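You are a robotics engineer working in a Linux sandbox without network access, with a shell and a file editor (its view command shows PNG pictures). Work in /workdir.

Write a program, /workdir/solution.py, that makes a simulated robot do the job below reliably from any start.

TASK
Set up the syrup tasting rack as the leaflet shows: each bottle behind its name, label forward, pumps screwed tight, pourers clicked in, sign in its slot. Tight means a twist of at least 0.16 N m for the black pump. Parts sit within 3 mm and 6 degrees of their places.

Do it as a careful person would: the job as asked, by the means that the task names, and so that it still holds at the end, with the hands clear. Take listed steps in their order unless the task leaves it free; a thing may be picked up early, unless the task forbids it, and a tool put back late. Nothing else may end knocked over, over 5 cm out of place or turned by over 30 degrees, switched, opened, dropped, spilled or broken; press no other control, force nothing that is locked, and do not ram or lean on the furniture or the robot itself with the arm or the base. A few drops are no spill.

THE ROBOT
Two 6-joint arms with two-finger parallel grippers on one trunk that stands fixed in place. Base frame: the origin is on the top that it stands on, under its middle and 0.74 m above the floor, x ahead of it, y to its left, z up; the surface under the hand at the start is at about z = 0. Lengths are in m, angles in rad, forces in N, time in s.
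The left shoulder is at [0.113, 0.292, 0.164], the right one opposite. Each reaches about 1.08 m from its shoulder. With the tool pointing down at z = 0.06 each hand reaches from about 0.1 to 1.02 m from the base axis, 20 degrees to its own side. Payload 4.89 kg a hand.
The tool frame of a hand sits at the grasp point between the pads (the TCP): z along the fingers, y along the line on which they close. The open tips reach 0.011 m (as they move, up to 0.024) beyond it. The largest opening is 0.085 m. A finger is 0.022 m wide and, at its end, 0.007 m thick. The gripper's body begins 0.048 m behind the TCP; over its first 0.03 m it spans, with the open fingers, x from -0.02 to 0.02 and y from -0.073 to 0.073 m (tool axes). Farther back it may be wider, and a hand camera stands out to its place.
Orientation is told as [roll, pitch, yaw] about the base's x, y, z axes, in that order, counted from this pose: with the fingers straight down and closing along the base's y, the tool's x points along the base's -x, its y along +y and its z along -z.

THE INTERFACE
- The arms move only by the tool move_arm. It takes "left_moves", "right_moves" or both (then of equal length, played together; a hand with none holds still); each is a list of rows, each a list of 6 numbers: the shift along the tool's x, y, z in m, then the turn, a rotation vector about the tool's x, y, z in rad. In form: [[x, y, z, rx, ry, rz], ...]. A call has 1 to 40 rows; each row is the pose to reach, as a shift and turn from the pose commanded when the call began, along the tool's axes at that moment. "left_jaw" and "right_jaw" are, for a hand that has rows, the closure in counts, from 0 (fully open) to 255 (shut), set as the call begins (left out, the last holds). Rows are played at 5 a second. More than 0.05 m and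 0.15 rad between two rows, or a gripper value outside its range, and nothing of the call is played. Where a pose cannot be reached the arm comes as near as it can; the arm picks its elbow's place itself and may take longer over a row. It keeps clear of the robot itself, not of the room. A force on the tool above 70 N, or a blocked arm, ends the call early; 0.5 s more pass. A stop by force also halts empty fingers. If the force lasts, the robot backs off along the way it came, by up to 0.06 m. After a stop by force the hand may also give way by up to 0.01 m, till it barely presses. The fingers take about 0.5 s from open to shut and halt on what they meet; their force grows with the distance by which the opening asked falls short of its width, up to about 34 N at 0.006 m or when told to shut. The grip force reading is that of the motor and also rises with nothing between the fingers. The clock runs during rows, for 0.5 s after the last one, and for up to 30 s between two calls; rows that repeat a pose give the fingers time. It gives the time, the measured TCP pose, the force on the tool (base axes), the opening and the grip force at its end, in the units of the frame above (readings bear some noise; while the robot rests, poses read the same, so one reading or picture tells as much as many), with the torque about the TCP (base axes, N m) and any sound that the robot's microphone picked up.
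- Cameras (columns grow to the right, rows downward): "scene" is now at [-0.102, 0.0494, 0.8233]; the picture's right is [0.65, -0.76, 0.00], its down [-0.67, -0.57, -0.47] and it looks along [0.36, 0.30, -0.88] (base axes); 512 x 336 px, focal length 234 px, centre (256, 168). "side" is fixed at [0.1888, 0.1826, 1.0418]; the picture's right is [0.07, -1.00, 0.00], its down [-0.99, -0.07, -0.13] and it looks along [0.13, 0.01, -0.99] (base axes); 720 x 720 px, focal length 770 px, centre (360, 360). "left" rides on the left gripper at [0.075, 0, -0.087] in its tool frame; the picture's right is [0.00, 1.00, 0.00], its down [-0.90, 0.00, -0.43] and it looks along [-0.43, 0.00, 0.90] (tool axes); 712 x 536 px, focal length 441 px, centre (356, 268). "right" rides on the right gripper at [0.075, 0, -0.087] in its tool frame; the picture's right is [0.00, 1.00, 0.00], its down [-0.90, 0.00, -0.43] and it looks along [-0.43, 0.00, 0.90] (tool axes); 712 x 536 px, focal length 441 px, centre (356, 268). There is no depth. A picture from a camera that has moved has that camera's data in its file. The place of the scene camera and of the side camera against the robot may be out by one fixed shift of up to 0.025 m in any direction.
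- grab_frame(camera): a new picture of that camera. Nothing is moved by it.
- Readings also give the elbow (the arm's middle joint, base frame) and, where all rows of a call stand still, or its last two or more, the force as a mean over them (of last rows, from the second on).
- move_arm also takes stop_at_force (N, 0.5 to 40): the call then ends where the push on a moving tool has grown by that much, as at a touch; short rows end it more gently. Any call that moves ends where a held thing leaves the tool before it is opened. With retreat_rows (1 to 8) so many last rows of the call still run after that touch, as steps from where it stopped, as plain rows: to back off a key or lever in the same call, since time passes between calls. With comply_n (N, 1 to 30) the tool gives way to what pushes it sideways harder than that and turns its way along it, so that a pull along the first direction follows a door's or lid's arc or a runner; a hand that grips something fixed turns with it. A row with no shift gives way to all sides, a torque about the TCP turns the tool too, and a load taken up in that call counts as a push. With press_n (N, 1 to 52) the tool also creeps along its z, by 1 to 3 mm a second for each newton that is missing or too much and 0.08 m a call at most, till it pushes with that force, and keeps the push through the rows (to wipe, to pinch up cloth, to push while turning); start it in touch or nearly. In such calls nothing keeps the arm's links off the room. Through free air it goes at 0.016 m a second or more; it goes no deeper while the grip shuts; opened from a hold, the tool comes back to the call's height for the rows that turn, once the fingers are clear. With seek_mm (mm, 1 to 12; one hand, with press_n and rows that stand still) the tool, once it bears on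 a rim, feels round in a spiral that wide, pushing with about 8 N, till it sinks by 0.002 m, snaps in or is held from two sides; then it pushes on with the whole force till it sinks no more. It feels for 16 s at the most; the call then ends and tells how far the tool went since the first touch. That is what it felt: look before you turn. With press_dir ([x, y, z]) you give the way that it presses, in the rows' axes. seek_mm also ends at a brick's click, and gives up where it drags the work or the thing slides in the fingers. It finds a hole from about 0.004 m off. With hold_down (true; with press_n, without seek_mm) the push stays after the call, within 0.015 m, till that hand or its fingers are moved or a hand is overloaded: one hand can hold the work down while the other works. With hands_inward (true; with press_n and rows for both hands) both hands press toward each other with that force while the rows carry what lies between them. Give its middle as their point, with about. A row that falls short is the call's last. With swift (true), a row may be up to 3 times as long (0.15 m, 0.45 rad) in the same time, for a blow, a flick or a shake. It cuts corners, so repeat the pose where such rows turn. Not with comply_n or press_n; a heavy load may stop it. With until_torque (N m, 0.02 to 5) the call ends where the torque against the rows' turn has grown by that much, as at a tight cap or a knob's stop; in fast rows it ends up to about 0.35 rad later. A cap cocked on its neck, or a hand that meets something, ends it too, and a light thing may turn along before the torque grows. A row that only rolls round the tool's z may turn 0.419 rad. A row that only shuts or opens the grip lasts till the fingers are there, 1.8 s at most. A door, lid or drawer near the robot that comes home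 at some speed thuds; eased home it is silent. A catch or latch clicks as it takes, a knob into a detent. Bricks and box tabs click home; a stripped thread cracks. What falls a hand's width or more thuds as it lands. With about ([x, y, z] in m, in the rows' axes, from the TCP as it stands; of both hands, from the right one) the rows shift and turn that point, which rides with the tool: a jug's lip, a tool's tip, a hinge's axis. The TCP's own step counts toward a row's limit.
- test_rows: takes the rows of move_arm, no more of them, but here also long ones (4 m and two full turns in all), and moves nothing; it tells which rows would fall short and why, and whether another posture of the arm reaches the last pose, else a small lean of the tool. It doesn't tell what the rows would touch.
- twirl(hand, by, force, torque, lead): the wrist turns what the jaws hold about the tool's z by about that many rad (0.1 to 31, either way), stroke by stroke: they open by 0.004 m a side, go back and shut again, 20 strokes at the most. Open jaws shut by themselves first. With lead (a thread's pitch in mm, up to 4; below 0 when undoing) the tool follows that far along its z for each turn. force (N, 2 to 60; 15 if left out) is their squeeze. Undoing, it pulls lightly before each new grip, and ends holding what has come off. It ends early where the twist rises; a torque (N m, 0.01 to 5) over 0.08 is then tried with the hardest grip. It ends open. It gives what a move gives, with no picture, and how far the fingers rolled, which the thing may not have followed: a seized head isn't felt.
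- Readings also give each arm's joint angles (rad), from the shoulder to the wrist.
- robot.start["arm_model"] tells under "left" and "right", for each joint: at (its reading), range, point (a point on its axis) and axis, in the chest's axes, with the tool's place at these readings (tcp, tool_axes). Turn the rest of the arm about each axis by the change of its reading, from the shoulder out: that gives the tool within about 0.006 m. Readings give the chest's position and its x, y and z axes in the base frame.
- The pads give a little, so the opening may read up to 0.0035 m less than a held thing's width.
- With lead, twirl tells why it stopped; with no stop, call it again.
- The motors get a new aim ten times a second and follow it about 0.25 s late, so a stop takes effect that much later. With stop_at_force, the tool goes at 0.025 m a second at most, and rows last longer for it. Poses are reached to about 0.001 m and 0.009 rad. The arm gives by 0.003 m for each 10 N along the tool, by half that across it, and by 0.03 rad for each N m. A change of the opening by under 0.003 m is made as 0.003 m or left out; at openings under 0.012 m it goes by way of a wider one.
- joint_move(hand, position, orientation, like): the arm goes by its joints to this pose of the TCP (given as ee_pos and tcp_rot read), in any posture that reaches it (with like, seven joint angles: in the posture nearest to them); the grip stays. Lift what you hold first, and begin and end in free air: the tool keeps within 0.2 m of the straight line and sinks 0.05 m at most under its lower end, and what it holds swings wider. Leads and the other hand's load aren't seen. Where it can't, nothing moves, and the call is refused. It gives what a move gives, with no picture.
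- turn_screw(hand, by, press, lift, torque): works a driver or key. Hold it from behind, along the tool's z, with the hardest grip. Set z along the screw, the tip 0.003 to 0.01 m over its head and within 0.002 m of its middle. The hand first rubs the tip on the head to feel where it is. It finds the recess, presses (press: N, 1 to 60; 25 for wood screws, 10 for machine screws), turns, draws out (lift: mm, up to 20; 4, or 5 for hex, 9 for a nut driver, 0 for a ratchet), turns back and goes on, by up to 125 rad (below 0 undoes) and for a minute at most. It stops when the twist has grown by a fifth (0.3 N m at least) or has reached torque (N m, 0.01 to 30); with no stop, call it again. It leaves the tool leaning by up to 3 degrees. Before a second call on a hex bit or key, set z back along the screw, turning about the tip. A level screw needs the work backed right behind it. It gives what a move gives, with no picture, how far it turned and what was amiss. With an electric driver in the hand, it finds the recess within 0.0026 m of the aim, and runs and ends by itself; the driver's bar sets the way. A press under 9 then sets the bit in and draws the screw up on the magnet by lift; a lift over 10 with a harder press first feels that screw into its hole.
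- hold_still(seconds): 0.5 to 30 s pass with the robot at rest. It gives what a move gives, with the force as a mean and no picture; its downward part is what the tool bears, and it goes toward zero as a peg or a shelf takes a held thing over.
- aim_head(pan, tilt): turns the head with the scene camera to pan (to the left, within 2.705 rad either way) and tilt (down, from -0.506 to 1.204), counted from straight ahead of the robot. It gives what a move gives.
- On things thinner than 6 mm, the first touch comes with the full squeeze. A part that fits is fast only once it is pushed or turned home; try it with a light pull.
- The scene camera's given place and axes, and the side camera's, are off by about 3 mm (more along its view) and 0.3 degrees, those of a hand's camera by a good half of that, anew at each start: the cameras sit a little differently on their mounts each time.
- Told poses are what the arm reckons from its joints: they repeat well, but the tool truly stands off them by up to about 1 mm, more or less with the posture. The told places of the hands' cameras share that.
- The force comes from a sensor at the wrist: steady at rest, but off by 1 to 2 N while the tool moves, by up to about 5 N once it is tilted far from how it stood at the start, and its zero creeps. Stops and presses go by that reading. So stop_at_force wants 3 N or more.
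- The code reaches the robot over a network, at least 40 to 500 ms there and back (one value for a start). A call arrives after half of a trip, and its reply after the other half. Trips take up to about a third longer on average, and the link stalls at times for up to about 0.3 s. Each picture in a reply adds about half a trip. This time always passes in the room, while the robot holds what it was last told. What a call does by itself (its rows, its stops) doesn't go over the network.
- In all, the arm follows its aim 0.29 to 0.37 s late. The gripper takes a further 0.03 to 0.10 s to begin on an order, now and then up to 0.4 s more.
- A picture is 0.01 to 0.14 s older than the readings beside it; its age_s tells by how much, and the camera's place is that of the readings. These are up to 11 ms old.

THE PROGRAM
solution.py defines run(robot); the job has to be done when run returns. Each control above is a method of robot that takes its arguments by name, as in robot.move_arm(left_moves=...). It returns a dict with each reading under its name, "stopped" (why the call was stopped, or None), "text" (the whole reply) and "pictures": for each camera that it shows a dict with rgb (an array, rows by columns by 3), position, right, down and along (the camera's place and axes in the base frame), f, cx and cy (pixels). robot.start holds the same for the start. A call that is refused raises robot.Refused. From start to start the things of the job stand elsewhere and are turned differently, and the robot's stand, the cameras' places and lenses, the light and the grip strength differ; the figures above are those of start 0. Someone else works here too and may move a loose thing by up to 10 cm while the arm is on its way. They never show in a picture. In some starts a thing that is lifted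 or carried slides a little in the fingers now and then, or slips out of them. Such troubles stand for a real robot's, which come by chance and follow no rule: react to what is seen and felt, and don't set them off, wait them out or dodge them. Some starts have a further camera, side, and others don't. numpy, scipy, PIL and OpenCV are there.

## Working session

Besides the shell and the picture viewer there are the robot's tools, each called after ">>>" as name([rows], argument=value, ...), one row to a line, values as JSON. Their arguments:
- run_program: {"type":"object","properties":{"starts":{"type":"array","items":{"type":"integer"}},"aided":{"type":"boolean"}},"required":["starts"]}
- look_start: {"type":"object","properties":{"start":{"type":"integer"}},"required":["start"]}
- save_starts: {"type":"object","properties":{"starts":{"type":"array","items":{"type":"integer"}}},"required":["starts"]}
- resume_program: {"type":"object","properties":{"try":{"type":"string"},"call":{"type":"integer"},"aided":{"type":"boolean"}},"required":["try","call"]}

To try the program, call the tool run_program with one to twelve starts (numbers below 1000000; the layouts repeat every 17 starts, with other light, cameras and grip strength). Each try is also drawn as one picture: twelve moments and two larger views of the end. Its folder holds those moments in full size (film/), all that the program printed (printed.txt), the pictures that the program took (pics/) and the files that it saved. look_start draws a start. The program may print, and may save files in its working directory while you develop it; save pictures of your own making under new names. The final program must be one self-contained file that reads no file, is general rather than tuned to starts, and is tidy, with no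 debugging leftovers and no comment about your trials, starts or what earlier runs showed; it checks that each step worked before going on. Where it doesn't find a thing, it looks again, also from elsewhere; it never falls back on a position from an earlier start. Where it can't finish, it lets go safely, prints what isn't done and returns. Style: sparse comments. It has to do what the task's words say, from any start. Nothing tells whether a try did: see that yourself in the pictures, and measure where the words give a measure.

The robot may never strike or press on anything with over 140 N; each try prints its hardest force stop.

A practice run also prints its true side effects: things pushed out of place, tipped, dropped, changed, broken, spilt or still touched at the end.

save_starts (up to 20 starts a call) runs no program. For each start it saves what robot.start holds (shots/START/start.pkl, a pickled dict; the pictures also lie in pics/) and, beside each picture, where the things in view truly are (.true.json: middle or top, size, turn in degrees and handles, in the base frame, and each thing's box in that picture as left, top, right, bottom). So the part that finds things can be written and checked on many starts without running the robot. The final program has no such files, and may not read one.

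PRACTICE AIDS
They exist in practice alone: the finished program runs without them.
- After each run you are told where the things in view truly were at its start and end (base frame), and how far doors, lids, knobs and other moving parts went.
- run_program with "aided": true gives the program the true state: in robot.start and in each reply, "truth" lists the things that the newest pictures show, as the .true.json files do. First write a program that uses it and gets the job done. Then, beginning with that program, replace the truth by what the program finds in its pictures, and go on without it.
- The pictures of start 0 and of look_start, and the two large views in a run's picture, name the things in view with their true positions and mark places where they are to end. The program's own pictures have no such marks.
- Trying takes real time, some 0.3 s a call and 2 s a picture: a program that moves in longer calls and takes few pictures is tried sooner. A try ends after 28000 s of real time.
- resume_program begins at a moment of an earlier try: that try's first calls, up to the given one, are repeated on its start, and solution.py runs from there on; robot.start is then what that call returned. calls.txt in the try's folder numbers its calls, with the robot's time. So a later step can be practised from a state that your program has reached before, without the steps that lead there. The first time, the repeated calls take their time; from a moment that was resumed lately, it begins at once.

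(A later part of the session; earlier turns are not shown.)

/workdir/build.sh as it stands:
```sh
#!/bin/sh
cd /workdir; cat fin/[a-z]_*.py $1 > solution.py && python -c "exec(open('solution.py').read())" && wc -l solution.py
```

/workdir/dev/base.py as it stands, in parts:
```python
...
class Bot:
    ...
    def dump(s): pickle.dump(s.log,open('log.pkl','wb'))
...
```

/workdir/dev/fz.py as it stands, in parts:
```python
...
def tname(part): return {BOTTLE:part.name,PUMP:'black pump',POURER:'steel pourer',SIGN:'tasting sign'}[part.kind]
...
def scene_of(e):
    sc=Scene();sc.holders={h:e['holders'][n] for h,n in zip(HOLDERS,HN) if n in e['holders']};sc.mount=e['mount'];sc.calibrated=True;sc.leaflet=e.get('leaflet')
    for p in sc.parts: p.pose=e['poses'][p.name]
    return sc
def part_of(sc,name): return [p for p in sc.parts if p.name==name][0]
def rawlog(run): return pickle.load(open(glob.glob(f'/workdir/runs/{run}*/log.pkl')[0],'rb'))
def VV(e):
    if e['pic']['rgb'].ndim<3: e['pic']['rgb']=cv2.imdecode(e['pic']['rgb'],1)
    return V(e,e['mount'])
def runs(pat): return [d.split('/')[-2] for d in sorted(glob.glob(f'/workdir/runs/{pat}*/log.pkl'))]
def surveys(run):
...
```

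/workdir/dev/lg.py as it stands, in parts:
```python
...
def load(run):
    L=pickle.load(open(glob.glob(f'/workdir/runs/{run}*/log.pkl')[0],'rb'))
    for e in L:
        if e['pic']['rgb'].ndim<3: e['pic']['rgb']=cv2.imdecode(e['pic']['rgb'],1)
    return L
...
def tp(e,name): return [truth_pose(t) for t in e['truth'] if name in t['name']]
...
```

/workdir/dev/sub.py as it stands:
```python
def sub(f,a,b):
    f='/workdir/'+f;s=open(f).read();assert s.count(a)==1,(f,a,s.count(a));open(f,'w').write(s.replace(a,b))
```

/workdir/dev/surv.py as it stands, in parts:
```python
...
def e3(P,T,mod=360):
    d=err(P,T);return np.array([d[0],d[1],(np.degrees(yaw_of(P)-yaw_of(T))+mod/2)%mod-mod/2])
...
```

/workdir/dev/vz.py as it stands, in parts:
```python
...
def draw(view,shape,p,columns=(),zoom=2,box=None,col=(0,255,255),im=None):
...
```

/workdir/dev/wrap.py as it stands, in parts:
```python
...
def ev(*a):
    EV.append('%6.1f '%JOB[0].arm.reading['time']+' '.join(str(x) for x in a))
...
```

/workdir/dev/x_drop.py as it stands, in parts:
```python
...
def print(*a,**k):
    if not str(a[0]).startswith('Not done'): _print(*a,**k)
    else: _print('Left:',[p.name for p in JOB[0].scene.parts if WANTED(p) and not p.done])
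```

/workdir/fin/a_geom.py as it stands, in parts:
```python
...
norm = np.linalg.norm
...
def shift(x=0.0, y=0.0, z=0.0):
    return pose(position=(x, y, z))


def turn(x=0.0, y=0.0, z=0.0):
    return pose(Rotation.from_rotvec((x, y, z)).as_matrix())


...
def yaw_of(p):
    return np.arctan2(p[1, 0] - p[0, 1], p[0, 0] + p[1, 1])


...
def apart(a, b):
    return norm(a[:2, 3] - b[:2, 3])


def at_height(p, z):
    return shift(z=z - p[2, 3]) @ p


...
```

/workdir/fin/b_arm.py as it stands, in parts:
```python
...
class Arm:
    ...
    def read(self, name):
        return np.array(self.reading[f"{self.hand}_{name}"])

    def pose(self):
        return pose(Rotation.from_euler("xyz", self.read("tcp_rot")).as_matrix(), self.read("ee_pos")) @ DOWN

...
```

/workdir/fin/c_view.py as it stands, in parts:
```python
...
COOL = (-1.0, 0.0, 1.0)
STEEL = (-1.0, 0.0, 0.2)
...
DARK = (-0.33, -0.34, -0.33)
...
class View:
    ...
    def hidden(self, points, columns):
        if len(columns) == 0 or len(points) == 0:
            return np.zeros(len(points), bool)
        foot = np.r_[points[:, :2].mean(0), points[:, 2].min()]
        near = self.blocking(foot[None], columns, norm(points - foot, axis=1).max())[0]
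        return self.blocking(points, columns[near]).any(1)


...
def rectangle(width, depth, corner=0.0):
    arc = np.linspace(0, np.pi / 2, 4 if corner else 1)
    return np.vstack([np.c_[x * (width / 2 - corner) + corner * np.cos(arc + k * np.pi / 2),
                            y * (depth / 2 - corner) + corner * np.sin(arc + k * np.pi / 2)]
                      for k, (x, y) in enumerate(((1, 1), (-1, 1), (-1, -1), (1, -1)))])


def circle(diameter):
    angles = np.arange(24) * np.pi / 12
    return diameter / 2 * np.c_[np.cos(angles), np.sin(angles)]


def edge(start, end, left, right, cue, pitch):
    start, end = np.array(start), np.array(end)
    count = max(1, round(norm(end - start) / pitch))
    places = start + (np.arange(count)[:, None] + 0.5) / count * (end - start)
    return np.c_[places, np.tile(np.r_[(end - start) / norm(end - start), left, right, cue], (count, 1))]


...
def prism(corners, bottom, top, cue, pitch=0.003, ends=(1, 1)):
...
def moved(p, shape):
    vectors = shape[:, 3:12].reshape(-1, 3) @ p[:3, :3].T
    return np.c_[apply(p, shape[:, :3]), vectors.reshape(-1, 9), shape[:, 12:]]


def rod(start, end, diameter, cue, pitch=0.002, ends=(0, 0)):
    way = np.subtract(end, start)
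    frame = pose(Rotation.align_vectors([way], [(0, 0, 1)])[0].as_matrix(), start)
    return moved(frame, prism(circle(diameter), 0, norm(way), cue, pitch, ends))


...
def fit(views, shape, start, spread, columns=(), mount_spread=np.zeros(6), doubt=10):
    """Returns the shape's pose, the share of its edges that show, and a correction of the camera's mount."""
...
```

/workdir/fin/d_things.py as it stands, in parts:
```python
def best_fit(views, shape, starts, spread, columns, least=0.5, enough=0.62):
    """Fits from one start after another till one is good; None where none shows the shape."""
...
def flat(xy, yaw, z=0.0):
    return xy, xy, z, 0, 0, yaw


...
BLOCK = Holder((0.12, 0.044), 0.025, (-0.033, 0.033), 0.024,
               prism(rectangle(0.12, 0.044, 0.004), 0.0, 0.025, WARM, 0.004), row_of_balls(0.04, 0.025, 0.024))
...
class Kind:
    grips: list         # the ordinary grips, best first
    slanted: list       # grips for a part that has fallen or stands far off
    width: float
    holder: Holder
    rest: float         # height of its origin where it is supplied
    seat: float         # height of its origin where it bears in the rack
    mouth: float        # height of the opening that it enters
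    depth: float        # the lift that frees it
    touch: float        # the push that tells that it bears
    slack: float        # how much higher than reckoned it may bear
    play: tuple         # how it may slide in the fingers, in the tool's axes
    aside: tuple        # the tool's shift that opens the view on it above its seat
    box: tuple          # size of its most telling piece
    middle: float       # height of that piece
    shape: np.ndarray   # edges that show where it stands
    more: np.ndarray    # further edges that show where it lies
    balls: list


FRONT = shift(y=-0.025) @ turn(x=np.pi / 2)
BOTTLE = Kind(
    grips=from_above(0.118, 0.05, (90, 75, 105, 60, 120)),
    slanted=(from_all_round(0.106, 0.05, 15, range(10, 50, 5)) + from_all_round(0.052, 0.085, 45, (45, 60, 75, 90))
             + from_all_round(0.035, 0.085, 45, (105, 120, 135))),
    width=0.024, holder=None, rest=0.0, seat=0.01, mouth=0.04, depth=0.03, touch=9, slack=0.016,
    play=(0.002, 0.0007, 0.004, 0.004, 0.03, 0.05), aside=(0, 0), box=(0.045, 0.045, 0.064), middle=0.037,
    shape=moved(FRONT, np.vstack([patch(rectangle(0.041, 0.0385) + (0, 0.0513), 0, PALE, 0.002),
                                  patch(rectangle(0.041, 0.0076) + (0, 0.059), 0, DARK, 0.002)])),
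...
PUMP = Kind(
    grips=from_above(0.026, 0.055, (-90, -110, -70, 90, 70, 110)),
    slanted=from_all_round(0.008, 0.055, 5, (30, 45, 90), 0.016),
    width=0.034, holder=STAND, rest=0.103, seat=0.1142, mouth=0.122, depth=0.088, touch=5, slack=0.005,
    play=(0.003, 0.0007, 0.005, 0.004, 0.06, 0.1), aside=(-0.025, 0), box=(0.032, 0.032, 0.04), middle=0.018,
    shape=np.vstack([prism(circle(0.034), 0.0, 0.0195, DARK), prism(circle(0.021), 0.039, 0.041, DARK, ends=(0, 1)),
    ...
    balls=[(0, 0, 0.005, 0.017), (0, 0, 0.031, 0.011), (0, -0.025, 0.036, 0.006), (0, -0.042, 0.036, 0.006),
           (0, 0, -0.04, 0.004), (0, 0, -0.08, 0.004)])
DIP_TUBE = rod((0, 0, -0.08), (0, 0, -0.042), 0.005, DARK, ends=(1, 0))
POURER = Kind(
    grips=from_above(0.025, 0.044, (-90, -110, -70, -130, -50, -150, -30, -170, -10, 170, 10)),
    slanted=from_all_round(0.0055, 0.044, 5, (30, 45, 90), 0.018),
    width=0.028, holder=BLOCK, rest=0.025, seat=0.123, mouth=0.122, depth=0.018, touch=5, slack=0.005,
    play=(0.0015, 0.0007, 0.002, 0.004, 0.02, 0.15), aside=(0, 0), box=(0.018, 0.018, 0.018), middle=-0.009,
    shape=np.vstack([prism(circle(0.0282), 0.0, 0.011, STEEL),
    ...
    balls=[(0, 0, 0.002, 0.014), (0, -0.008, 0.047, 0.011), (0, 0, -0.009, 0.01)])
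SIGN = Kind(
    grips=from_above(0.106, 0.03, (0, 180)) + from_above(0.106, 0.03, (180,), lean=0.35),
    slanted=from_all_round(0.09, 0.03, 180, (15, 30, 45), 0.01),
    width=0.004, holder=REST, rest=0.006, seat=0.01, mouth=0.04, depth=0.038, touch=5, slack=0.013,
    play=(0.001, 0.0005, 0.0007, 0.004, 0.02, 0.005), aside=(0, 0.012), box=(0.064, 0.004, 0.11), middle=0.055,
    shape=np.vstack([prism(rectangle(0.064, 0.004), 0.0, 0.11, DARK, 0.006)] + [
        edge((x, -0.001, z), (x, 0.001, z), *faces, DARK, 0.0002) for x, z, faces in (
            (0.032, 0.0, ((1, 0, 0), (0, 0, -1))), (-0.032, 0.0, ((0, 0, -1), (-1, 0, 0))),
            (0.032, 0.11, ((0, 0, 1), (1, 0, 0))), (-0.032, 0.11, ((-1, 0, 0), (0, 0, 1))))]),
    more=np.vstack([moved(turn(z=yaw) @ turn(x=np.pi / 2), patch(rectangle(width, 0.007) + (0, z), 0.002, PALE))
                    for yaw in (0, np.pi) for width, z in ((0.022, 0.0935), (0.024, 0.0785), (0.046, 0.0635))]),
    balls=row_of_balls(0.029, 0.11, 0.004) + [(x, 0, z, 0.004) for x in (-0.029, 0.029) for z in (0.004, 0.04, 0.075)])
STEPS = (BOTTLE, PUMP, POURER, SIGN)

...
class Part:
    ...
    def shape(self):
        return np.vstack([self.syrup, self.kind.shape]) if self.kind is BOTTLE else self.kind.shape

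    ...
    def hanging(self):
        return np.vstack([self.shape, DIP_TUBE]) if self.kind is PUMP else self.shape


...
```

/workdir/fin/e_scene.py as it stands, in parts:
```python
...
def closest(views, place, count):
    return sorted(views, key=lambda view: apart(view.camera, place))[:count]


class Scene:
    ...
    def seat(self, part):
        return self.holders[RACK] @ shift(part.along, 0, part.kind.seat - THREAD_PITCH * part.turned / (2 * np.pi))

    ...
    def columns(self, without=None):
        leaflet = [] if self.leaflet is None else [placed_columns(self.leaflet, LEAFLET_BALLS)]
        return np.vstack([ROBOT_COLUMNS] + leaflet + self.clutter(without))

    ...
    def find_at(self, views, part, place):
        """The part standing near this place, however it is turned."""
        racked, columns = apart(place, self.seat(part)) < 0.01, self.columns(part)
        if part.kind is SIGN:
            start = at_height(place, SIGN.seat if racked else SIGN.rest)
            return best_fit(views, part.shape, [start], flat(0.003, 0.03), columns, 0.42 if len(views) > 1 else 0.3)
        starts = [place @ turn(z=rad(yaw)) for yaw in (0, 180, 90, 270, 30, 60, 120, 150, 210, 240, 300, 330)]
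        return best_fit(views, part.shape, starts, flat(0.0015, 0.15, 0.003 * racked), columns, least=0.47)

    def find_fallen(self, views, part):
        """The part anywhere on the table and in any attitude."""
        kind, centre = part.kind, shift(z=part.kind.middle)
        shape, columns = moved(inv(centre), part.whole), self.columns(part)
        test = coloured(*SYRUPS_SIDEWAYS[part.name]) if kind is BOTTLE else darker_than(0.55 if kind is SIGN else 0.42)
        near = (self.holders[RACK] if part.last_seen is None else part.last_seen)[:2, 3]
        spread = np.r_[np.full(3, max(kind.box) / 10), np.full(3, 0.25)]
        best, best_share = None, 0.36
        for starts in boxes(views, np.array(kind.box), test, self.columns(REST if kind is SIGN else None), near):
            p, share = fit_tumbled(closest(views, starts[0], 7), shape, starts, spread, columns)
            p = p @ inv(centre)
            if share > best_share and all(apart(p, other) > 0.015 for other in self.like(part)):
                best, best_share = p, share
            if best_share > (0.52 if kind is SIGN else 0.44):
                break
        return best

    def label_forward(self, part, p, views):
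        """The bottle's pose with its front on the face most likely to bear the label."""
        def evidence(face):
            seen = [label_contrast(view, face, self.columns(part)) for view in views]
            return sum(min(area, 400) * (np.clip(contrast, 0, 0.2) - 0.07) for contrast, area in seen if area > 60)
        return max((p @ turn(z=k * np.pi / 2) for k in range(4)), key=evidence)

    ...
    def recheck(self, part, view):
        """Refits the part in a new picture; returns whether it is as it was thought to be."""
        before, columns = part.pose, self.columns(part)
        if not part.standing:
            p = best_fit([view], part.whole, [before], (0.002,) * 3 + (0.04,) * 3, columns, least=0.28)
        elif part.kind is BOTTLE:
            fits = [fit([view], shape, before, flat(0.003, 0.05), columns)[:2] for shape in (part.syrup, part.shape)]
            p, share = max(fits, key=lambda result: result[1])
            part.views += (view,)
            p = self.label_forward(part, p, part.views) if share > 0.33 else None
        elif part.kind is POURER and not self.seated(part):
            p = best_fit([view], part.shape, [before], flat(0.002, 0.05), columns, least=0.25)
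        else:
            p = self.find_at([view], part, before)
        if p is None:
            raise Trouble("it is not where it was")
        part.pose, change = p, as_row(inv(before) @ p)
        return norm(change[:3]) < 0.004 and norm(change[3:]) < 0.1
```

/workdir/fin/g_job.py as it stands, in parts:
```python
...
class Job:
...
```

```bash
cd /workdir && cat > dev/t_s3.py <<'E'
exec(open('dev/fz.py').read())
ims=[];L=rawlog('032_start178')
for i in (57,59,77):
    e=L[i];sc=scene_of(e);p=part_of(sc,'sign');v=VV(e);T=tp(e,'tasting sign')[0]
    P,sh,_=fit([v],p.shape,at_height(p.pose,SIGN.rest),flat(.003,.03),sc.columns(p))
    print(i,'before',e3(p.pose,T),'after',e3(P,T),sh,'at truth',fit([v],p.shape,T,flat(.0003,.003),sc.columns(p))[1])
    ims.append(draw(v,p.shape,P,sc.columns(p),zoom=2,box=(60,130,.07)))
L=rawlog('032_start172');i=[k for k,e in enumerate(L) if e['part']=='blueberry pourer'][0];e=L[i];sc=scene_of(e);p=part_of(sc,'blueberry pourer');v=VV(e)
T=min(tp(e,'steel pourer'),key=lambda Q:apart(Q,p.pose));P,sh,_=fit([v],p.shape,p.pose,flat(.002,.05),sc.columns(p));print(i,e3(p.pose,T),e3(P,T),sh)
ims.append(draw(v,p.shape,P,sc.columns(p),zoom=2,box=(100,130,.02)))
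cv2.imwrite('v/a.png',np.hstack(ims)[...,::-1])
E
python dev/t_s3.py
```

```text
57 before [-0.7 -0.4 -0.5] after [ 7.2 -0.6 -0.2] 0.6723216120889288 at truth 0.6437880305804343
59 before [ 8.3 -0.3 -0.1] after [ 9.1 -0.5 -0.1] 0.613841647648244 at truth 0.4783648918595384
77 before [-0.2 -0.2 -0.6] after [-0.1 -0.6 -0.6] 0.6179999491352871 at truth 0.6069090310001274
52 [ 0.4 -1.  -3.8] [ 0.7 -0.5 -1.7] 0.24661100741515848
```

View /workdir/v/a.png

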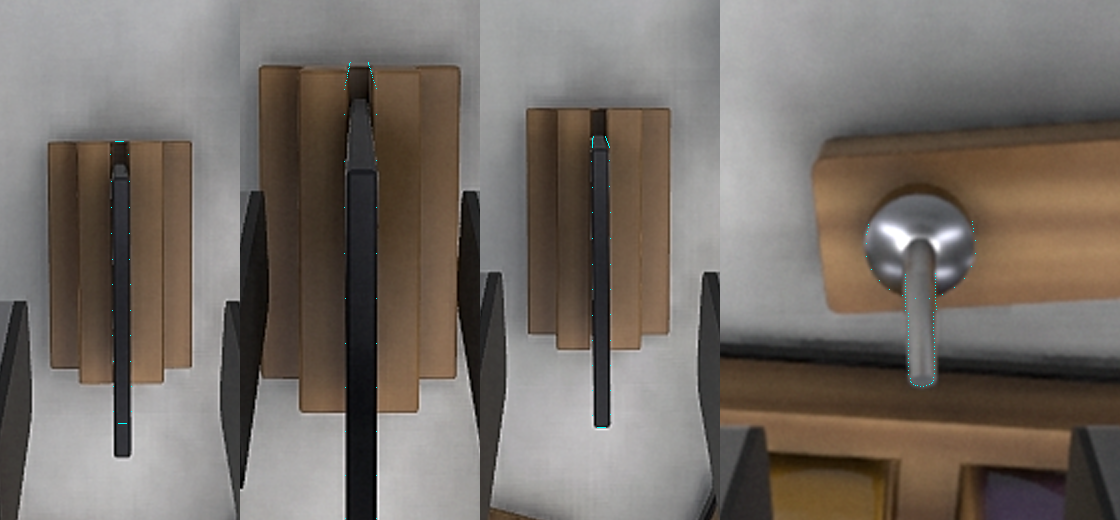

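```bash
cd /workdir && cat dev/par.sh; cat > dev/t_pc.py <<'E'
exec(open('dev/fz.py').read())
def shape_with(c1,c2):
    return np.vstack([prism(circle(0.0282), 0.0, 0.011, c1),
                     rod((0, 0, 0.028), (0, -0.0047, 0.04), 0.007, c2, 0.001),
                     rod((0, -0.0047, 0.04), (0, -0.0134, 0.055), 0.0057, c2, 0.001),
                     rod((0, -0.0134, 0.055), (0, -0.014, 0.056), 0.005, c2, ends=(0, 1))])
VAR={'cur':shape_with(STEEL,STEEL),'cool/steel':shape_with(COOL,STEEL),'.6/steel':shape_with((-1,0,.6),STEEL),'.6/.5':shape_with((-1,0,.6),(-1,0,.5)),'cool/.5':shape_with(COOL,(-1,0,.5)),
     'both':np.vstack([shape_with(STEEL,STEEL),shape_with(COOL,COOL)])}
k,n=map(int,sys.argv[-2:]);R={}
def add(key,name,v): R.setdefault(key,{}).setdefault(name,[]).append(v)
for r in (runs('026')+runs('029')+runs('031')+runs('032'))[k::n]:
    L=rawlog(r)
    for i0,es in surveys(r)[:5]:
        j=i0+len(es)
        if j>=len(L) or 'pourer block' not in L[j]['holders']: continue
        sc=scene_of(L[j]);views=[VV(dict(e,mount=L[j]['mount'])) for e in es];T=sum((tp(e,'steel pourer') for e in es),[]);part=sc.parts[8]
        for q in sc.parts[8:10]: q.pose=None
        cols=sc.columns(part)
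        for x in BLOCK.places:
            place=sc.holders[BLOCK]@shift(x,0,POURER.rest);t=[Q for Q in T if norm(Q[:3,3]-place[:3,3])<.005];vs=closest(views,place,4)
            for name,sh in VAR.items():
                if t: P,s,_=fit(vs,sh,place@turn(z=yaw_of(t[0])-yaw_of(place)),flat(.0015,.15),cols);add('survey present',name,[s,*abs(e3(P,t[0]))])
                else: add('survey absent',name,[-max(fit(vs,sh,place@turn(z=y),flat(.0015,.15),cols)[1] for y in np.arange(6)*np.pi/3),0,0,0])
    for e in L:
        if e['tag'] in('take','inspect') and 'pourer' in e['part']:
            sc=scene_of(e);p=part_of(sc,e['part']);T=tp(e,'steel pourer')
            if not T or not p.standing: continue
            T=min(T,key=lambda Q:apart(Q,p.pose));v=VV(e)
            for name,sh in VAR.items():
                P,s,_=fit([v],sh,p.pose,flat(.002,.05) if e['tag']=='take' else flat(.0015,.15,.003),sc.columns(p));add(e['tag'],name,[s,*abs(e3(P,T))])
pickle.dump(R,open(f'cache/pc{k}.pkl','wb'))
E
(python dev/t_pc.py 0 2 & python dev/t_pc.py 1 2; wait); python - <<'E'
import pickle,numpy as np
np.set_printoptions(precision=2,suppress=True,linewidth=170)
A,B=(pickle.load(open(f'/workdir/cache/pc{k}.pkl','rb')) for k in (0,1))
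for key in A:
    for name in A[key]:
        a=np.array(A[key][name]+B.get(key,{}).get(name,[]));print(key,name,len(a),'share min,5,50',np.percentile(a[:,0],[0,5,50]),'err 95',np.percentile(a[:,1:],95,0),'max',a[:,1:].max(0))
E
```

```text
#!/bin/sh
cd /workdir; export OMP_NUM_THREADS=1; s=$1; shift
timeout 570 python $s 0 "$@" > /tmp/a0 2>&1 & timeout 570 python $s 1 "$@" > /tmp/a1 2>&1; wait; cat /tmp/a0 /tmp/a1
survey present cur 128 share min,5,50 [0.42 0.54 0.64] err 95 [1.39 1.2  4.14] max [ 2.09  1.57 10.44]
survey present cool/steel 128 share min,5,50 [0.48 0.57 0.67] err 95 [1.28 1.11 2.44] max [1.87 1.61 5.34]
survey present .6/steel 128 share min,5,50 [0.46 0.56 0.66] err 95 [1.26 1.12 2.62] max [1.87 1.61 5.76]
survey present .6/.5 128 share min,5,50 [0.42 0.52 0.62] err 95 [1.28 1.07 2.38] max [1.87 1.79 5.15]
survey present cool/.5 128 share min,5,50 [0.44 0.53 0.62] err 95 [1.33 1.07 2.27] max [1.87 1.72 4.72]
survey present both 128 share min,5,50 [0.38 0.45 0.53] err 95 [1.23 1.1  1.86] max [1.97 1.84 2.44]
take cur 115 share min,5,50 [0.25 0.51 0.7 ] err 95 [1.09 1.15 2.57] max [1.51 1.7  3.38]
take cool/steel 115 share min,5,50 [0.29 0.52 0.69] err 95 [1.09 1.45 2.5 ] max [1.54 5.84 3.24]
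take .6/steel 115 share min,5,50 [0.26 0.51 0.7 ] err 95 [1.1  1.12 2.52] max [1.51 1.67 3.09]
take .6/.5 115 share min,5,50 [0.27 0.46 0.68] err 95 [1.06 1.12 2.51] max [1.54 1.66 5.09]
take cool/.5 115 share min,5,50 [0.29 0.47 0.67] err 95 [1.09 1.18 2.49] max [1.58 5.83 5.28]
take both 115 share min,5,50 [0.35 0.42 0.53] err 95 [0.98 1.17 2.54] max [1.63 1.67 3.03]
inspect cur 57 share min,5,50 [0.61 0.64 0.75] err 95 [0.9  1.22 2.78] max [1.57 1.46 4.32]
inspect cool/steel 57 share min,5,50 [0.49 0.53 0.63] err 95 [0.97 2.17 3.27] max [3.3  2.82 4.02]
inspect .6/steel 57 share min,5,50 [0.55 0.58 0.71] err 95 [1.01 1.41 2.92] max [2.33 1.8  4.53]
inspect .6/.5 57 share min,5,50 [0.51 0.53 0.67] err 95 [1.01 1.41 2.97] max [2.49 1.77 4.57]
inspect cool/.5 57 share min,5,50 [0.42 0.47 0.59] err 95 [0.96 2.48 3.09] max [3.29 3.38 4.87]
inspect both 57 share min,5,50 [0.36 0.38 0.43] err 95 [0.99 1.18 2.88] max [1.59 1.37 4.71]
survey absent cur 14 share min,5,50 [-0.38 -0.38 -0.32] err 95 [0. 0. 0.] max [0. 0. 0.]
survey absent cool/steel 14 share min,5,50 [-0.37 -0.37 -0.3 ] err 95 [0. 0. 0.] max [0. 0. 0.]
survey absent .6/steel 14 share min,5,50 [-0.38 -0.38 -0.32] err 95 [0. 0. 0.] max [0. 0. 0.]
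survey absent .6/.5 14 share min,5,50 [-0.34 -0.34 -0.27] err 95 [0. 0. 0.] max [0. 0. 0.]
survey absent cool/.5 14 share min,5,50 [-0.33 -0.32 -0.26] err 95 [0. 0. 0.] max [0. 0. 0.]
survey absent both 14 share min,5,50 [-0.34 -0.32 -0.26] err 95 [0. 0. 0.] max [0. 0. 0.]
```

```bash
cd /workdir && python - <<'E'
exec(open('dev/sub.py').read())
f='fin/d_things.py'
sub(f,'''    more: np.ndarray    # further edges that show where it lies
    balls: list

''','''    more: np.ndarray    # further edges that show where it lies
    balls: list
    tip: tuple = ()     # further edges that show while it hangs in the fingers


def card_corners(z):
    """The short edges at one end of the sign, which are all that tells its place from edge-on."""
    up = 1 if z else -1
    return np.vstack([edge((x, -0.001, z), (x, 0.001, z), *((0, 0, up), (np.sign(x), 0, 0))[::int(np.sign(x)) * up], DARK, 0.0002)
                      for x in (0.032, -0.032)])

''')
sub(f,'''           (0, 0, -0.04, 0.004), (0, 0, -0.08, 0.004)])
DIP_TUBE = rod((0, 0, -0.08), (0, 0, -0.042), 0.005, DARK, ends=(1, 0))
''','''           (0, 0, -0.04, 0.004), (0, 0, -0.08, 0.004)],
    tip=(rod((0, 0, -0.08), (0, 0, -0.042), 0.005, DARK, ends=(1, 0)),))
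''')
sub(f,'''    shape=np.vstack([prism(rectangle(0.064, 0.004), 0.0, 0.11, DARK, 0.006)] + [
        edge((x, -0.001, z), (x, 0.001, z), *faces, DARK, 0.0002) for x, z, faces in (
            (0.032, 0.0, ((1, 0, 0), (0, 0, -1))), (-0.032, 0.0, ((0, 0, -1), (-1, 0, 0))),
            (0.032, 0.11, ((0, 0, 1), (1, 0, 0))), (-0.032, 0.11, ((-1, 0, 0), (0, 0, 1))))]),
''','''    shape=np.vstack([prism(rectangle(0.064, 0.004), 0.0, 0.11, DARK, 0.006), *CARD_CORNERS[:2]]),
''')
sub(f,'''for z in (0.004, 0.04, 0.075)])
''','''for z in (0.004, 0.04, 0.075)],
    tip=CARD_CORNERS[2:])
''')
s=open(f).read();a=s.index('def card_corners');b=s.index('FRONT = shift')
s=s[:a]+s[b:]
s=s.replace('''SIGN = Kind(''','''CARD_CORNERS = tuple(edge((x, -0.001, z), (x, 0.001, z), *faces, DARK, 0.0002) for x, z, faces in (
    (0.032, 0.11, ((0, 0, 1), (1, 0, 0))), (-0.032, 0.11, ((-1, 0, 0), (0, 0, 1))),
    (0.032, 0.0, ((1, 0, 0), (0, 0, -1))), (-0.032, 0.0, ((0, 0, -1), (-1, 0, 0)))))
SIGN = Kind(''')
open(f,'w').write(s)
sub(f,'''        return np.vstack([self.shape, DIP_TUBE]) if self.kind is PUMP else self.shape
''','''        return np.vstack([self.shape, *self.kind.tip])
''')
f='fin/e_scene.py'
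sub(f,'''        return best_fit(views, part.shape, starts, flat(0.0015, 0.15, 0.003 * racked), columns, least=0.47)''','''        least = 0.4 if part.kind is POURER and not racked else 0.47
        return best_fit(views, part.shape, starts, flat(0.0015, 0.15, 0.003 * racked), columns, least)''')
sub(f,'''flat(0.002, 0.05), columns, least=0.25)''','''flat(0.002, 0.05), columns, least=0.2)''')
E
sed -n '/^class Kind/,/^BOTTLE/p' fin/d_things.py | tail -8
cat > dev/t_s2.py <<'E'
exec(open('dev/fz.py').read())
R={}
for r in runs('026')+runs('029')+runs('031')+runs('032'):
    L=rawlog(r)
    for i,e in enumerate(L):
        if e['part']=='sign' and e['tag'] in('inspect','take'):
            sc=scene_of(e);p=part_of(sc,'sign');v=VV(e);T=tp(e,'tasting sign')
            if not T or not p.standing: continue
            T=T[0];racked=apart(T,sc.seat(p))<.01
            for name,sh in (('top',p.shape),('all',p.hanging)):
              for dx in (-.002,0,.002):
                st=at_height(T,SIGN.seat if racked else SIGN.rest)@shift(dx)
                P,s,_=fit([v],sh,st,flat(.003,.03),sc.columns(p));R.setdefault((e['tag'],name),[]).append([s,*abs(e3(P,T))])
np.set_printoptions(precision=2)
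for k,a in R.items():
    a=np.array(a);print(k,len(a),'share',np.percentile(a[:,0],[0,5,50]),'err95',np.percentile(a[:,1:],95,0),'max',a[:,1:].max(0),(a[:,1]>2.5).sum())
E
python dev/t_s2.py
```

```text
    shape: np.ndarray   # edges that show where it stands
    more: np.ndarray    # further edges that show where it lies
    balls: list
    tip: tuple = ()     # further edges that show while it hangs in the fingers


FRONT = shift(y=-0.025) @ turn(x=np.pi / 2)
BOTTLE = Kind(
('take', 'top') 207 share [0.42 0.52 0.66] err95 [6.95 1.19 1.11] max [10.73  3.18  2.89] 27
('take', 'all') 207 share [0.42 0.52 0.66] err95 [6.95 1.19 1.11] max [10.73  3.18  2.89] 27
('inspect', 'top') 84 share [0.38 0.42 0.6 ] err95 [1.67 1.24 2.11] max [5.74 1.34 2.19] 3
('inspect', 'all') 84 share [0.38 0.42 0.6 ] err95 [1.67 1.24 2.11] max [5.74 1.34 2.19] 3
```

```bash
cd /workdir && sed -n '/^CARD_CORNERS/,/^STEPS/p' fin/d_things.py; python - <<'E'
exec(open('dev/fz.py').read())
L=rawlog('032_start178');e=L[57];sc=scene_of(e);p=part_of(sc,'sign');v=VV(e);T=tp(e,'tasting sign')[0]
print(len(p.shape),len(p.hanging))
for sh in (p.shape,p.hanging):
    s=moved(T,sh);tc=v.camera[:3,3]-s[:,:3];l,r=((s[:,k:k+3]*tc).sum(1)>0 for k in(6,9));k=(l!=r)&~v.hidden(s[:,:3],sc.columns(p))
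    print(k.sum(),np.unique((sh[k][:,[0,2]]*1000).round(),axis=0,return_counts=True)[1].max(),[tuple(x) for x in np.unique((sh[k][:,[0,2]]*1000).round().astype(int),axis=0).tolist()])
E
```

```text
CARD_CORNERS = tuple(edge((x, -0.001, z), (x, 0.001, z), *faces, DARK, 0.0002) for x, z, faces in (
    (0.032, 0.11, ((0, 0, 1), (1, 0, 0))), (-0.032, 0.11, ((-1, 0, 0), (0, 0, 1))),
    (0.032, 0.0, ((1, 0, 0), (0, 0, -1))), (-0.032, 0.0, ((0, 0, -1), (-1, 0, 0)))))
SIGN = Kind(
    grips=from_above(0.106, 0.03, (0, 180)) + from_above(0.106, 0.03, (180,), lean=0.35),
    slanted=from_all_round(0.09, 0.03, 180, (15, 30, 45), 0.01),
    width=0.004, holder=REST, rest=0.006, seat=0.01, mouth=0.04, depth=0.038, touch=5, slack=0.013,
    play=(0.001, 0.0005, 0.0007, 0.004, 0.02, 0.005), aside=(0, 0.012), box=(0.064, 0.004, 0.11), middle=0.055,
    shape=np.vstack([prism(rectangle(0.064, 0.004), 0.0, 0.11, DARK, 0.006), *CARD_CORNERS[:2]]),
    more=np.vstack([moved(turn(z=yaw) @ turn(x=np.pi / 2), patch(rectangle(width, 0.007) + (0, z), 0.002, PALE))
                    for yaw in (0, np.pi) for width, z in ((0.022, 0.0935), (0.024, 0.0785), (0.046, 0.0635))]),
    balls=row_of_balls(0.029, 0.11, 0.004) + [(x, 0, z, 0.004) for x in (-0.029, 0.029) for z in (0.004, 0.04, 0.075)],
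    tip=CARD_CORNERS[2:])
STEPS = (BOTTLE, PUMP, POURER, SIGN)
140 160
63 11 [(-32, 110), (-29, 110), (-23, 110), (-17, 110), (-12, 110), (-6, 110), (0, 110), (6, 110), (12, 110), (17, 110), (23, 110), (29, 110), (32, 21), (32, 28), (32, 34), (32, 40), (32, 46), (32, 52), (32, 58), (32, 64), (32, 70), (32, 76), (32, 82), (32, 89), (32, 95), (32, 101), (32, 107)]
63 11 [(-32, 110), (-29, 110), (-23, 110), (-17, 110), (-12, 110), (-6, 110), (0, 110), (6, 110), (12, 110), (17, 110), (23, 110), (29, 110), (32, 21), (32, 28), (32, 34), (32, 40), (32, 46), (32, 52), (32, 58), (32, 64), (32, 70), (32, 76), (32, 82), (32, 89), (32, 95), (32, 101), (32, 107)]
```

```bash
cd /workdir && cat > dev/t_s2.py <<'E'
exec(open('dev/fz.py').read())
R={}
for r in runs('026')+runs('029')+runs('031')+runs('032'):
    L=rawlog(r)
    for i,e in enumerate(L):
        if e['part']=='sign' and e['tag'] in('inspect','take'):
            sc=scene_of(e);p=part_of(sc,'sign');v=VV(e);T=tp(e,'tasting sign')
            if not T or not p.standing: continue
            T=T[0];racked=apart(T,sc.seat(p))<.01;tag=e['tag']+str(int(e['tool'][2,3]>.17))
            heavy=np.vstack([p.shape]+list(CARD_CORNERS[:2])*2)
            for name,sh,sx in (('cur',p.shape,.003),('x1',p.shape,.001),('x.5',p.shape,.0005),('heavy',heavy,.003),('heavy x1.5',heavy,.0015)):
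              for dx in (-.001,.001):
                st=at_height(T,SIGN.seat if racked else SIGN.rest)@shift(dx)
                P,s,_=fit([v],sh,st,(sx,.003,0,0,0,.03),sc.columns(p));R.setdefault((tag,name),[]).append([s,*abs(e3(P,T))])
np.set_printoptions(precision=2)
for k,a in sorted(R.items()):
    a=np.array(a);print(k,len(a),'share',np.percentile(a[:,0],[0,5,50]),'err95',np.percentile(a[:,1:],95,0),'max',a[:,1:].max(0),(a[:,1]>2.5).sum())
E
python dev/t_s2.py
```

```text
('inspect1', 'cur') 56 share [0.4  0.41 0.6 ] err95 [1.71 0.93 2.1 ] max [5.52 1.34 2.2 ] 1
('inspect1', 'heavy') 56 share [0.31 0.36 0.68] err95 [1.67 1.3  2.11] max [5.03 1.48 2.69] 2
('inspect1', 'heavy x1.5') 56 share [0.3  0.36 0.69] err95 [1.35 1.23 2.11] max [1.67 1.34 2.19] 0
('inspect1', 'x.5') 56 share [0.4  0.41 0.59] err95 [1.03 0.83 2.12] max [1.57 1.25 2.2 ] 0
('inspect1', 'x1') 56 share [0.4  0.41 0.59] err95 [1.18 0.93 2.12] max [1.65 1.34 2.19] 0
('take0', 'cur') 66 share [0.49 0.58 0.68] err95 [5.48 0.97 1.04] max [6.79 3.18 1.08] 9
('take0', 'heavy') 66 share [0.46 0.49 0.75] err95 [5.38 0.97 1.04] max [7.16 3.18 1.08] 8
('take0', 'heavy x1.5') 66 share [0.4  0.52 0.75] err95 [4.3  0.97 1.05] max [5.39 3.18 1.15] 5
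('take0', 'x.5') 66 share [0.41 0.5  0.7 ] err95 [1.36 0.96 1.07] max [1.71 3.18 1.15] 0
('take0', 'x1') 66 share [0.44 0.5  0.69] err95 [1.59 0.97 1.05] max [3.58 3.18 1.08] 3
('take1', 'cur') 72 share [0.42 0.5  0.65] err95 [4.82 1.2  1.23] max [8.57 2.98 2.85] 5
('take1', 'heavy') 72 share [0.41 0.62 0.73] err95 [0.98 1.2  1.23] max [1.2  2.98 2.9 ] 0
('take1', 'heavy x1.5') 72 share [0.41 0.62 0.73] err95 [0.98 1.2  1.23] max [1.2  2.98 2.9 ] 0
('take1', 'x.5') 72 share [0.43 0.52 0.65] err95 [0.97 1.2  1.23] max [2.52 2.98 2.88] 1
('take1', 'x1') 72 share [0.42 0.51 0.66] err95 [1.06 1.2  1.24] max [6.12 2.98 2.89] 2
```

```bash
cd /workdir && python - <<'E'
exec(open('dev/sub.py').read())
f='fin/e_scene.py'
sub(f,'''            return best_fit(views, part.shape, [start], flat(0.003, 0.03), columns, 0.42 if len(views) > 1 else 0.3)
''','''            along, least = (0.003, 0.42) if len(views) > 1 else (0.0005, 0.3)    # a lone picture shows it edge-on
            return best_fit(views, part.shape, [start], (along, 0.003, 0, 0, 0, 0.03), columns, least)
''')
E
python - <<'E'
exec(open('/workdir/dev/fz.py').read())
# the awkward top drops of run 031
ims=[]
for r,i,name,z in (('031_start162',41,'caramel pump',.03),('031_start164',68,'blueberry pourer',.03)):
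    L=rawlog(r);e=L[i];sc=scene_of(e);p=part_of(sc,name);v=VV(e)
    print(r,e['tag'],p.pose[:3,3]*1000,p.pose[:3,2],[(t['centre'],t['tilt']) for t in e['truth'] if t['name']==tname(p)])
    ims.append(draw(v,p.whole,p.pose,(),zoom=2,box=(130,110,0)))
L=rawlog('031_start161');e=min(L[100:112],key=lambda e:norm(e['pic']['position'][:2]-np.array([.2,.15])));print([t for t in e['truth'] if 'sign' in t['name']])
ims.append(draw(VV(e),SIGN.shape[:1],shift(.147,.051,0),(),zoom=2,box=(100,110,.04)))
cv2.imwrite('/workdir/v/a.png',np.hstack(ims)[...,::-1])
E
```

```text
031_start162 take [240.8  61.1  37.4] [-0.6  0.8  0.1] [([0.25, 0.042, 0.048], 83), ([0.254, -0.048, 0.084], 0), ([0.214, -0.103, 0.084], 0)]
031_start164 take [261.8 131.9  41.1] [-0.3 -0.9  0. ] [([0.259, 0.115, 0.038], 90), ([0.24, 0.11, 0.045], 0)]
[{'name': 'tasting sign', 'centre': [0.147, 0.051, 0.061], 'size': [0.064, 0.004, 0.11], 'yaw': -110.0, 'tilt': 0, 'foot_top_z': [0.006, 0.116]}, {'name': 'sign rest', 'centre': [0.137, 0.022, 0.013], 'size': [0.08, 0.05, 0.026], 'yaw': -111.0, 'tilt': 0, 'foot_top_z': [0.0, 0.026]}]
```

View /workdir/v/a.png

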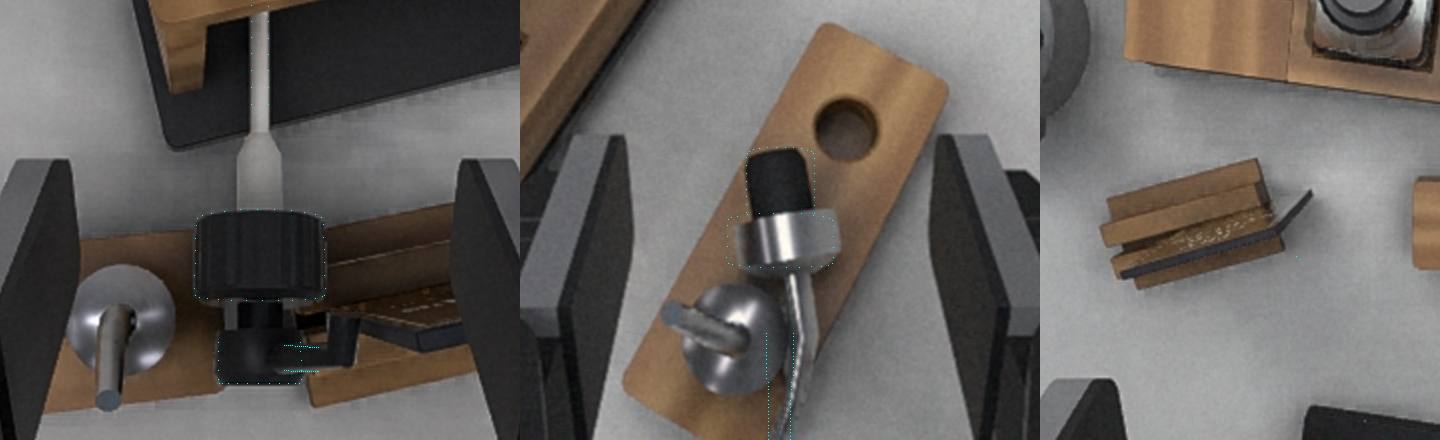

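```bash
cd /workdir && python - <<'E'
exec(open('dev/sub.py').read())
f='fin/e_scene.py'
sub(f,'''            along, least = (0.003, 0.42) if len(views) > 1 else (0.0005, 0.3)    # a lone picture shows it edge-on
            return best_fit(views, part.shape, [start], (along, 0.003, 0, 0, 0, 0.03), columns, least)
''','''            if len(views) == 1:     # seen edge-on
                return best_fit(views, part.shape, [start], (0.0005, 0.003, 0, 0, 0, 0.03), columns, least=0.3)
            starts = [start @ shift(x) for x in (0, -0.015, 0.015, -0.03, 0.03)]
            return best_fit(views, part.shape, starts, flat(0.003, 0.03), columns, least=0.42)
''')
E
cat > dev/t_moved.py <<'E'
exec(open('dev/fz.py').read())
k=int(sys.argv[1]);rng=np.random.default_rng(k);R={};names={BOTTLE:'bottle',PUMP:'pump',POURER:'pourer',SIGN:'sign'}
for r in (runs('029')+runs('032'))[k::2]:
    L=rawlog(r);prev=None
    for i,e in enumerate(L):
        if e['tag']!='take': prev=None;continue
        second=prev==e['part'] and e['tool'][2,3]<.16;prev=e['part']
        sc=scene_of(e);p=part_of(sc,e['part']);T=tp(e,tname(p))
        if not T or not p.standing: continue
        v=VV(e);p0=p.pose
        for d in (0,.006,.012,.02,.035,.06):
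            a=rng.uniform(0,7);p.pose=shift(d*np.cos(a),d*np.sin(a))@p0;p.views=()
            try: ok=sc.recheck(p,v);err=min(apart(Q,p.pose) for Q in T);res='right' if err<.004 else 'WRONG' if ok else 'wrong,again'
            except Trouble: res='lost'
            c=R.setdefault((names[p.kind],int(second),d),{});c[res]=c.get(res,0)+1
pickle.dump(R,open(f'cache/mv{k}.pkl','wb'))
E
cat > dev/t_moved2.py <<'E'
import pickle,collections
A,B=(pickle.load(open(f'/workdir/cache/mv{k}.pkl','rb')) for k in (0,1));last=None
for key in sorted(A):
    c=collections.Counter(A[key])+collections.Counter(B.get(key,{}))
    print(('\n%s look%d '%key[:2] if key[:2]!=last else ''),'%d:'%(key[2]*1000),'/'.join(str(c[k]) for k in('right','lost','wrong,again','WRONG')),end='');last=key[:2]
print('\n(right/lost/wrong-but-looks-again/WRONG)')
E
dev/par.sh dev/t_moved.py; python dev/t_moved2.py
```

```text
bottle look0  0: 105/0/0/0 6: 105/0/0/0 12: 46/19/24/16 20: 0/84/21/0 35: 0/105/0/0 60: 0/103/2/0
bottle look1  0: 92/0/0/0 6: 92/0/0/0 12: 17/0/51/24 20: 0/78/13/1 35: 0/92/0/0 60: 0/92/0/0
pourer look0  0: 39/0/0/0 6: 36/0/0/3 12: 1/3/23/12 20: 0/25/9/5 35: 0/33/3/3 60: 0/30/2/7
pourer look1  0: 37/0/0/0 6: 31/0/0/6 12: 0/0/30/7 20: 0/21/12/4 35: 0/33/4/0 60: 0/31/2/4
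pump look0  0: 54/0/0/0 6: 54/0/0/0 12: 0/49/5/0 20: 0/54/0/0 35: 0/54/0/0 60: 0/53/1/0
pump look1  0: 54/0/0/0 6: 49/5/0/0 12: 0/54/0/0 20: 0/54/0/0 35: 0/54/0/0 60: 0/52/2/0
sign look0  0: 20/0/0/2 6: 7/0/7/8 12: 2/4/7/9 20: 0/13/5/4 35: 0/20/0/2 60: 0/21/0/1
sign look1  0: 18/0/0/2 6: 7/1/1/11 12: 0/6/6/8 20: 0/12/3/5 35: 0/19/0/1 60: 0/18/0/2
(right/lost/wrong-but-looks-again/WRONG)
```

```bash
cd /workdir && cat > dev/t_moved.py <<'E'
exec(open('dev/fz.py').read())
k=int(sys.argv[1]);rng=np.random.default_rng(k);R={};names={BOTTLE:'bottle',PUMP:'pump',POURER:'pourer',SIGN:'sign'}
_fit=fit;S=[]
def fit(*a,**k):
    r=_fit(*a,**k);S.append(r[1]);return r
for r in (runs('029')+runs('032'))[k::2]:
    L=rawlog(r);prev=None
    for i,e in enumerate(L):
        if e['tag']!='take': prev=None;continue
        second=prev==e['part'] and e['tool'][2,3]<.16;prev=e['part']
        sc=scene_of(e);p=part_of(sc,e['part']);T=tp(e,tname(p))
        if not T or not p.standing or min(apart(Q,p.pose) for Q in T)>.004: continue
        v=VV(e);p0=p.pose
        for d in (0,.009,.012,.016,.02,.035,.06):
            a=rng.uniform(0,7);p.pose=shift(d*np.cos(a),d*np.sin(a))@p0;p.views=();S.clear()
            try: ok=sc.recheck(p,v);err=min(apart(Q,p.pose) for Q in T)
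            except Trouble: continue
            if d==0 or err>.005: R.setdefault((names[p.kind],int(second),'true' if d==0 else 'false'),[]).append(max(S))
pickle.dump(R,open(f'cache/mv{k}.pkl','wb'))
E
dev/par.sh dev/t_moved.py; python - <<'E'
import pickle,numpy as np
np.set_printoptions(precision=2)
A,B=(pickle.load(open(f'/workdir/cache/mv{k}.pkl','rb')) for k in (0,1))
for key in sorted(A):
    a=A[key]+B.get(key,[]);print(key,len(a),np.percentile(a,[0,3,10,50] if key[2]=='true' else [50,80,95,100]))
E
```

```text
('bottle', 0, 'false') 97 [0.38 0.4  0.49 0.68]
('bottle', 0, 'true') 105 [0.43 0.5  0.54 0.68]
('bottle', 1, 'false') 128 [0.38 0.42 0.52 0.56]
('bottle', 1, 'true') 92 [0.6  0.62 0.65 0.73]
('pourer', 0, 'false') 103 [0.3  0.42 0.54 0.57]
('pourer', 0, 'true') 39 [0.25 0.29 0.43 0.65]
('pourer', 1, 'false') 118 [0.35 0.55 0.62 0.65]
('pourer', 1, 'true') 37 [0.64 0.68 0.69 0.74]
('pump', 0, 'false') 24 [0.5  0.53 0.55 0.58]
('pump', 0, 'true') 54 [0.74 0.74 0.74 0.76]
('pump', 1, 'false') 1 [0.49 0.49 0.49 0.49]
('pump', 1, 'true') 54 [0.52 0.55 0.58 0.66]
('sign', 0, 'false') 41 [0.51 0.56 0.6  0.61]
('sign', 0, 'true') 20 [0.51 0.53 0.6  0.65]
('sign', 1, 'false') 36 [0.54 0.6  0.63 0.64]
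('sign', 1, 'true') 18 [0.44 0.49 0.59 0.71]
```

```bash
cd /workdir && python - <<'E'
exec(open('dev/sub.py').read())
sub('fin/d_things.py','''    return best


# ---------------------------------------------------------------- finding''','''    return best


def refit(view, shapes, p, columns, least):
    """The best fit of any of the shapes at p or a little beside it; None where none shows."""
    starts = [p] + [shift(*place) @ p for place in circle(0.026)[::4]]
    fits = [fit([view], shape, start, flat(0.003, 0.05), columns)[:2] for shape in shapes for start in starts]
    best, share = max(fits, key=lambda result: result[1] - 4 * apart(result[0], p))
    return best if share > least else None


# ---------------------------------------------------------------- finding''')
sub('fin/e_scene.py','''            fits = [fit([view], shape, before, flat(0.003, 0.05), columns)[:2] for shape in (part.syrup, part.shape)]
            p, share = max(fits, key=lambda result: result[1])
            part.views += (view,)
            p = self.label_forward(part, p, part.views) if share > 0.33 else None
''','''            p = refit(view, (part.syrup, part.shape), before, columns, least=0.33)
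            part.views += (view,)
            p = None if p is None else self.label_forward(part, p, part.views)
''')
sub('fin/e_scene.py','''best_fit([view], part.shape, [before], flat(0.002, 0.05), columns, least=0.2)''','''refit(view, (part.shape,), before, columns, least=0.2)''')
E
cat > dev/t_moved.py <<'E'
exec(open('dev/fz.py').read())
k=int(sys.argv[1]);rng=np.random.default_rng(k);R={};names={BOTTLE:'bottle',PUMP:'pump',POURER:'pourer',SIGN:'sign'}
for r in (runs('026')+runs('029')+runs('031')+runs('032'))[k::2]:
    L=rawlog(r);prev=None
    for i,e in enumerate(L):
        if e['tag'] not in('take','inspect'): prev=None;continue
        second=2 if e['tag']=='inspect' else prev==e['part'] and e['tool'][2,3]<.16;prev=e['part']
        sc=scene_of(e);p=part_of(sc,e['part']);T=tp(e,tname(p))
        if not T or not p.standing or p.kind in (PUMP,SIGN) or second==2 and p.kind is POURER or min(apart(Q,p.pose) for Q in T)>.004: continue
        v=VV(e);p0=p.pose
        for d in (0,.012,.02,.035)[:1 if second==2 or r<'029' else 4]:
            a=rng.uniform(0,7);p.pose=shift(d*np.cos(a),d*np.sin(a))@p0;p.views=()
            try: ok=sc.recheck(p,v);err=min(apart(Q,p.pose) for Q in T);res='right' if err<.003 else 'WRONG' if ok else 'wrong,again'
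            except Trouble: res='lost'
            if d==0 and res!='right': print(r,i,p.name,res)
            c=R.setdefault((names[p.kind],int(second),d),{});c[res]=c.get(res,0)+1
pickle.dump(R,open(f'cache/mv{k}.pkl','wb'))
E
time dev/par.sh dev/t_moved.py; python dev/t_moved2.py
```

```text
032_start172 52 blueberry pourer wrong,again
032_start177 46 blueberry pourer wrong,again

bottle look0  0: 173/0/0/0 12: 130/0/0/0 20: 126/2/2/0 35: 0/124/6/0
bottle look1  0: 155/0/0/0 12: 113/0/0/0 20: 105/0/8/0 35: 0/105/8/0
bottle look2  0: 139/0/0/0
pourer look0  0: 57/0/2/0 12: 41/0/6/0 20: 35/0/11/1 35: 0/22/25/0
pourer look1  0: 56/0/0/0 12: 42/0/2/0 20: 21/0/23/0 35: 0/17/27/0
(right/lost/wrong-but-looks-again/WRONG)
real	4m18.946s
user	8m19.631s
sys	0m0.636s
```

```bash
cd /workdir && python - <<'E'
exec(open('dev/sub.py').read())
sub('fin/e_scene.py','''refit(view, (part.shape,), before, columns, least=0.2)''','''best_fit([view], part.shape, [before], flat(0.002, 0.05), columns, least=0.2)''')
s=open('fin/d_things.py').read();a=s.index('def refit');b=s.index('# ---------------------------------------------------------------- finding')
open('fin/d_things.py','w').write(s[:a]+s[b:])
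sub('fin/e_scene.py','''            p = refit(view, (part.syrup, part.shape), before, columns, least=0.33)
            part.views += (view,)
            p = None if p is None else self.label_forward(part, p, part.views)
''','''            p = self.find_beside(view, part)
''')
sub('fin/e_scene.py','''    def find_fallen(self''','''    def find_beside(self, view, bottle):
        """The bottle where it was thought to be or a little beside that."""
        starts = [bottle.pose] + [shift(*place) @ bottle.pose for place in circle(0.026)[::4]]
        fits = [fit([view], shape, start, flat(0.003, 0.05), self.columns(bottle))[:2]
                for shape in (bottle.syrup, bottle.shape) for start in starts]
        p, share = max(fits, key=lambda result: result[1] - 4 * apart(result[0], bottle.pose))
        bottle.views += (view,)
        return self.label_forward(bottle, p, bottle.views) if share > 0.33 else None

    def find_fallen(self''')
E
cat > dev/x_mv.py <<'E'

# ---- belief is displaced before some takes, as if the thing had been moved after the survey
_take=Job.take;MOVED=set();RNG=[None]
def take(s,part):
    sc=s.scene
    if RNG[0] is None: RNG[0]=np.random.default_rng(int(abs(sc.parts[0].pose[0,3])*1e7)%100000)
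    rng=RNG[0]
    if part.name not in MOVED and rng.random()<.6:
        MOVED.add(part.name);a=rng.uniform(0,7);d=rng.choice([.01,.02,.03,.06,.1]);c=part.pose[:3,3]*(1,1,0)
        M=shift(d*np.cos(a),d*np.sin(a))@shift(*c)@turn(z=rng.normal()*.15)@shift(*-c);h=part.kind.holder
        if h is None: part.pose=M@part.pose;part.views=part.views
        else:
            sc.holders[h]=M@sc.holders[h]
            for q in sc.parts:
                if q.kind is part.kind and not q.done: q.pose=M@q.pose
        ev('MOVED',part.name,d);print('moved',part.name,d)
    MOVED.add(part.name)
    return _take(s,part)
Job.take=take
E
./build.sh "dev/wrap.py dev/x_mv.py"
```

```text
1456 solution.py
```

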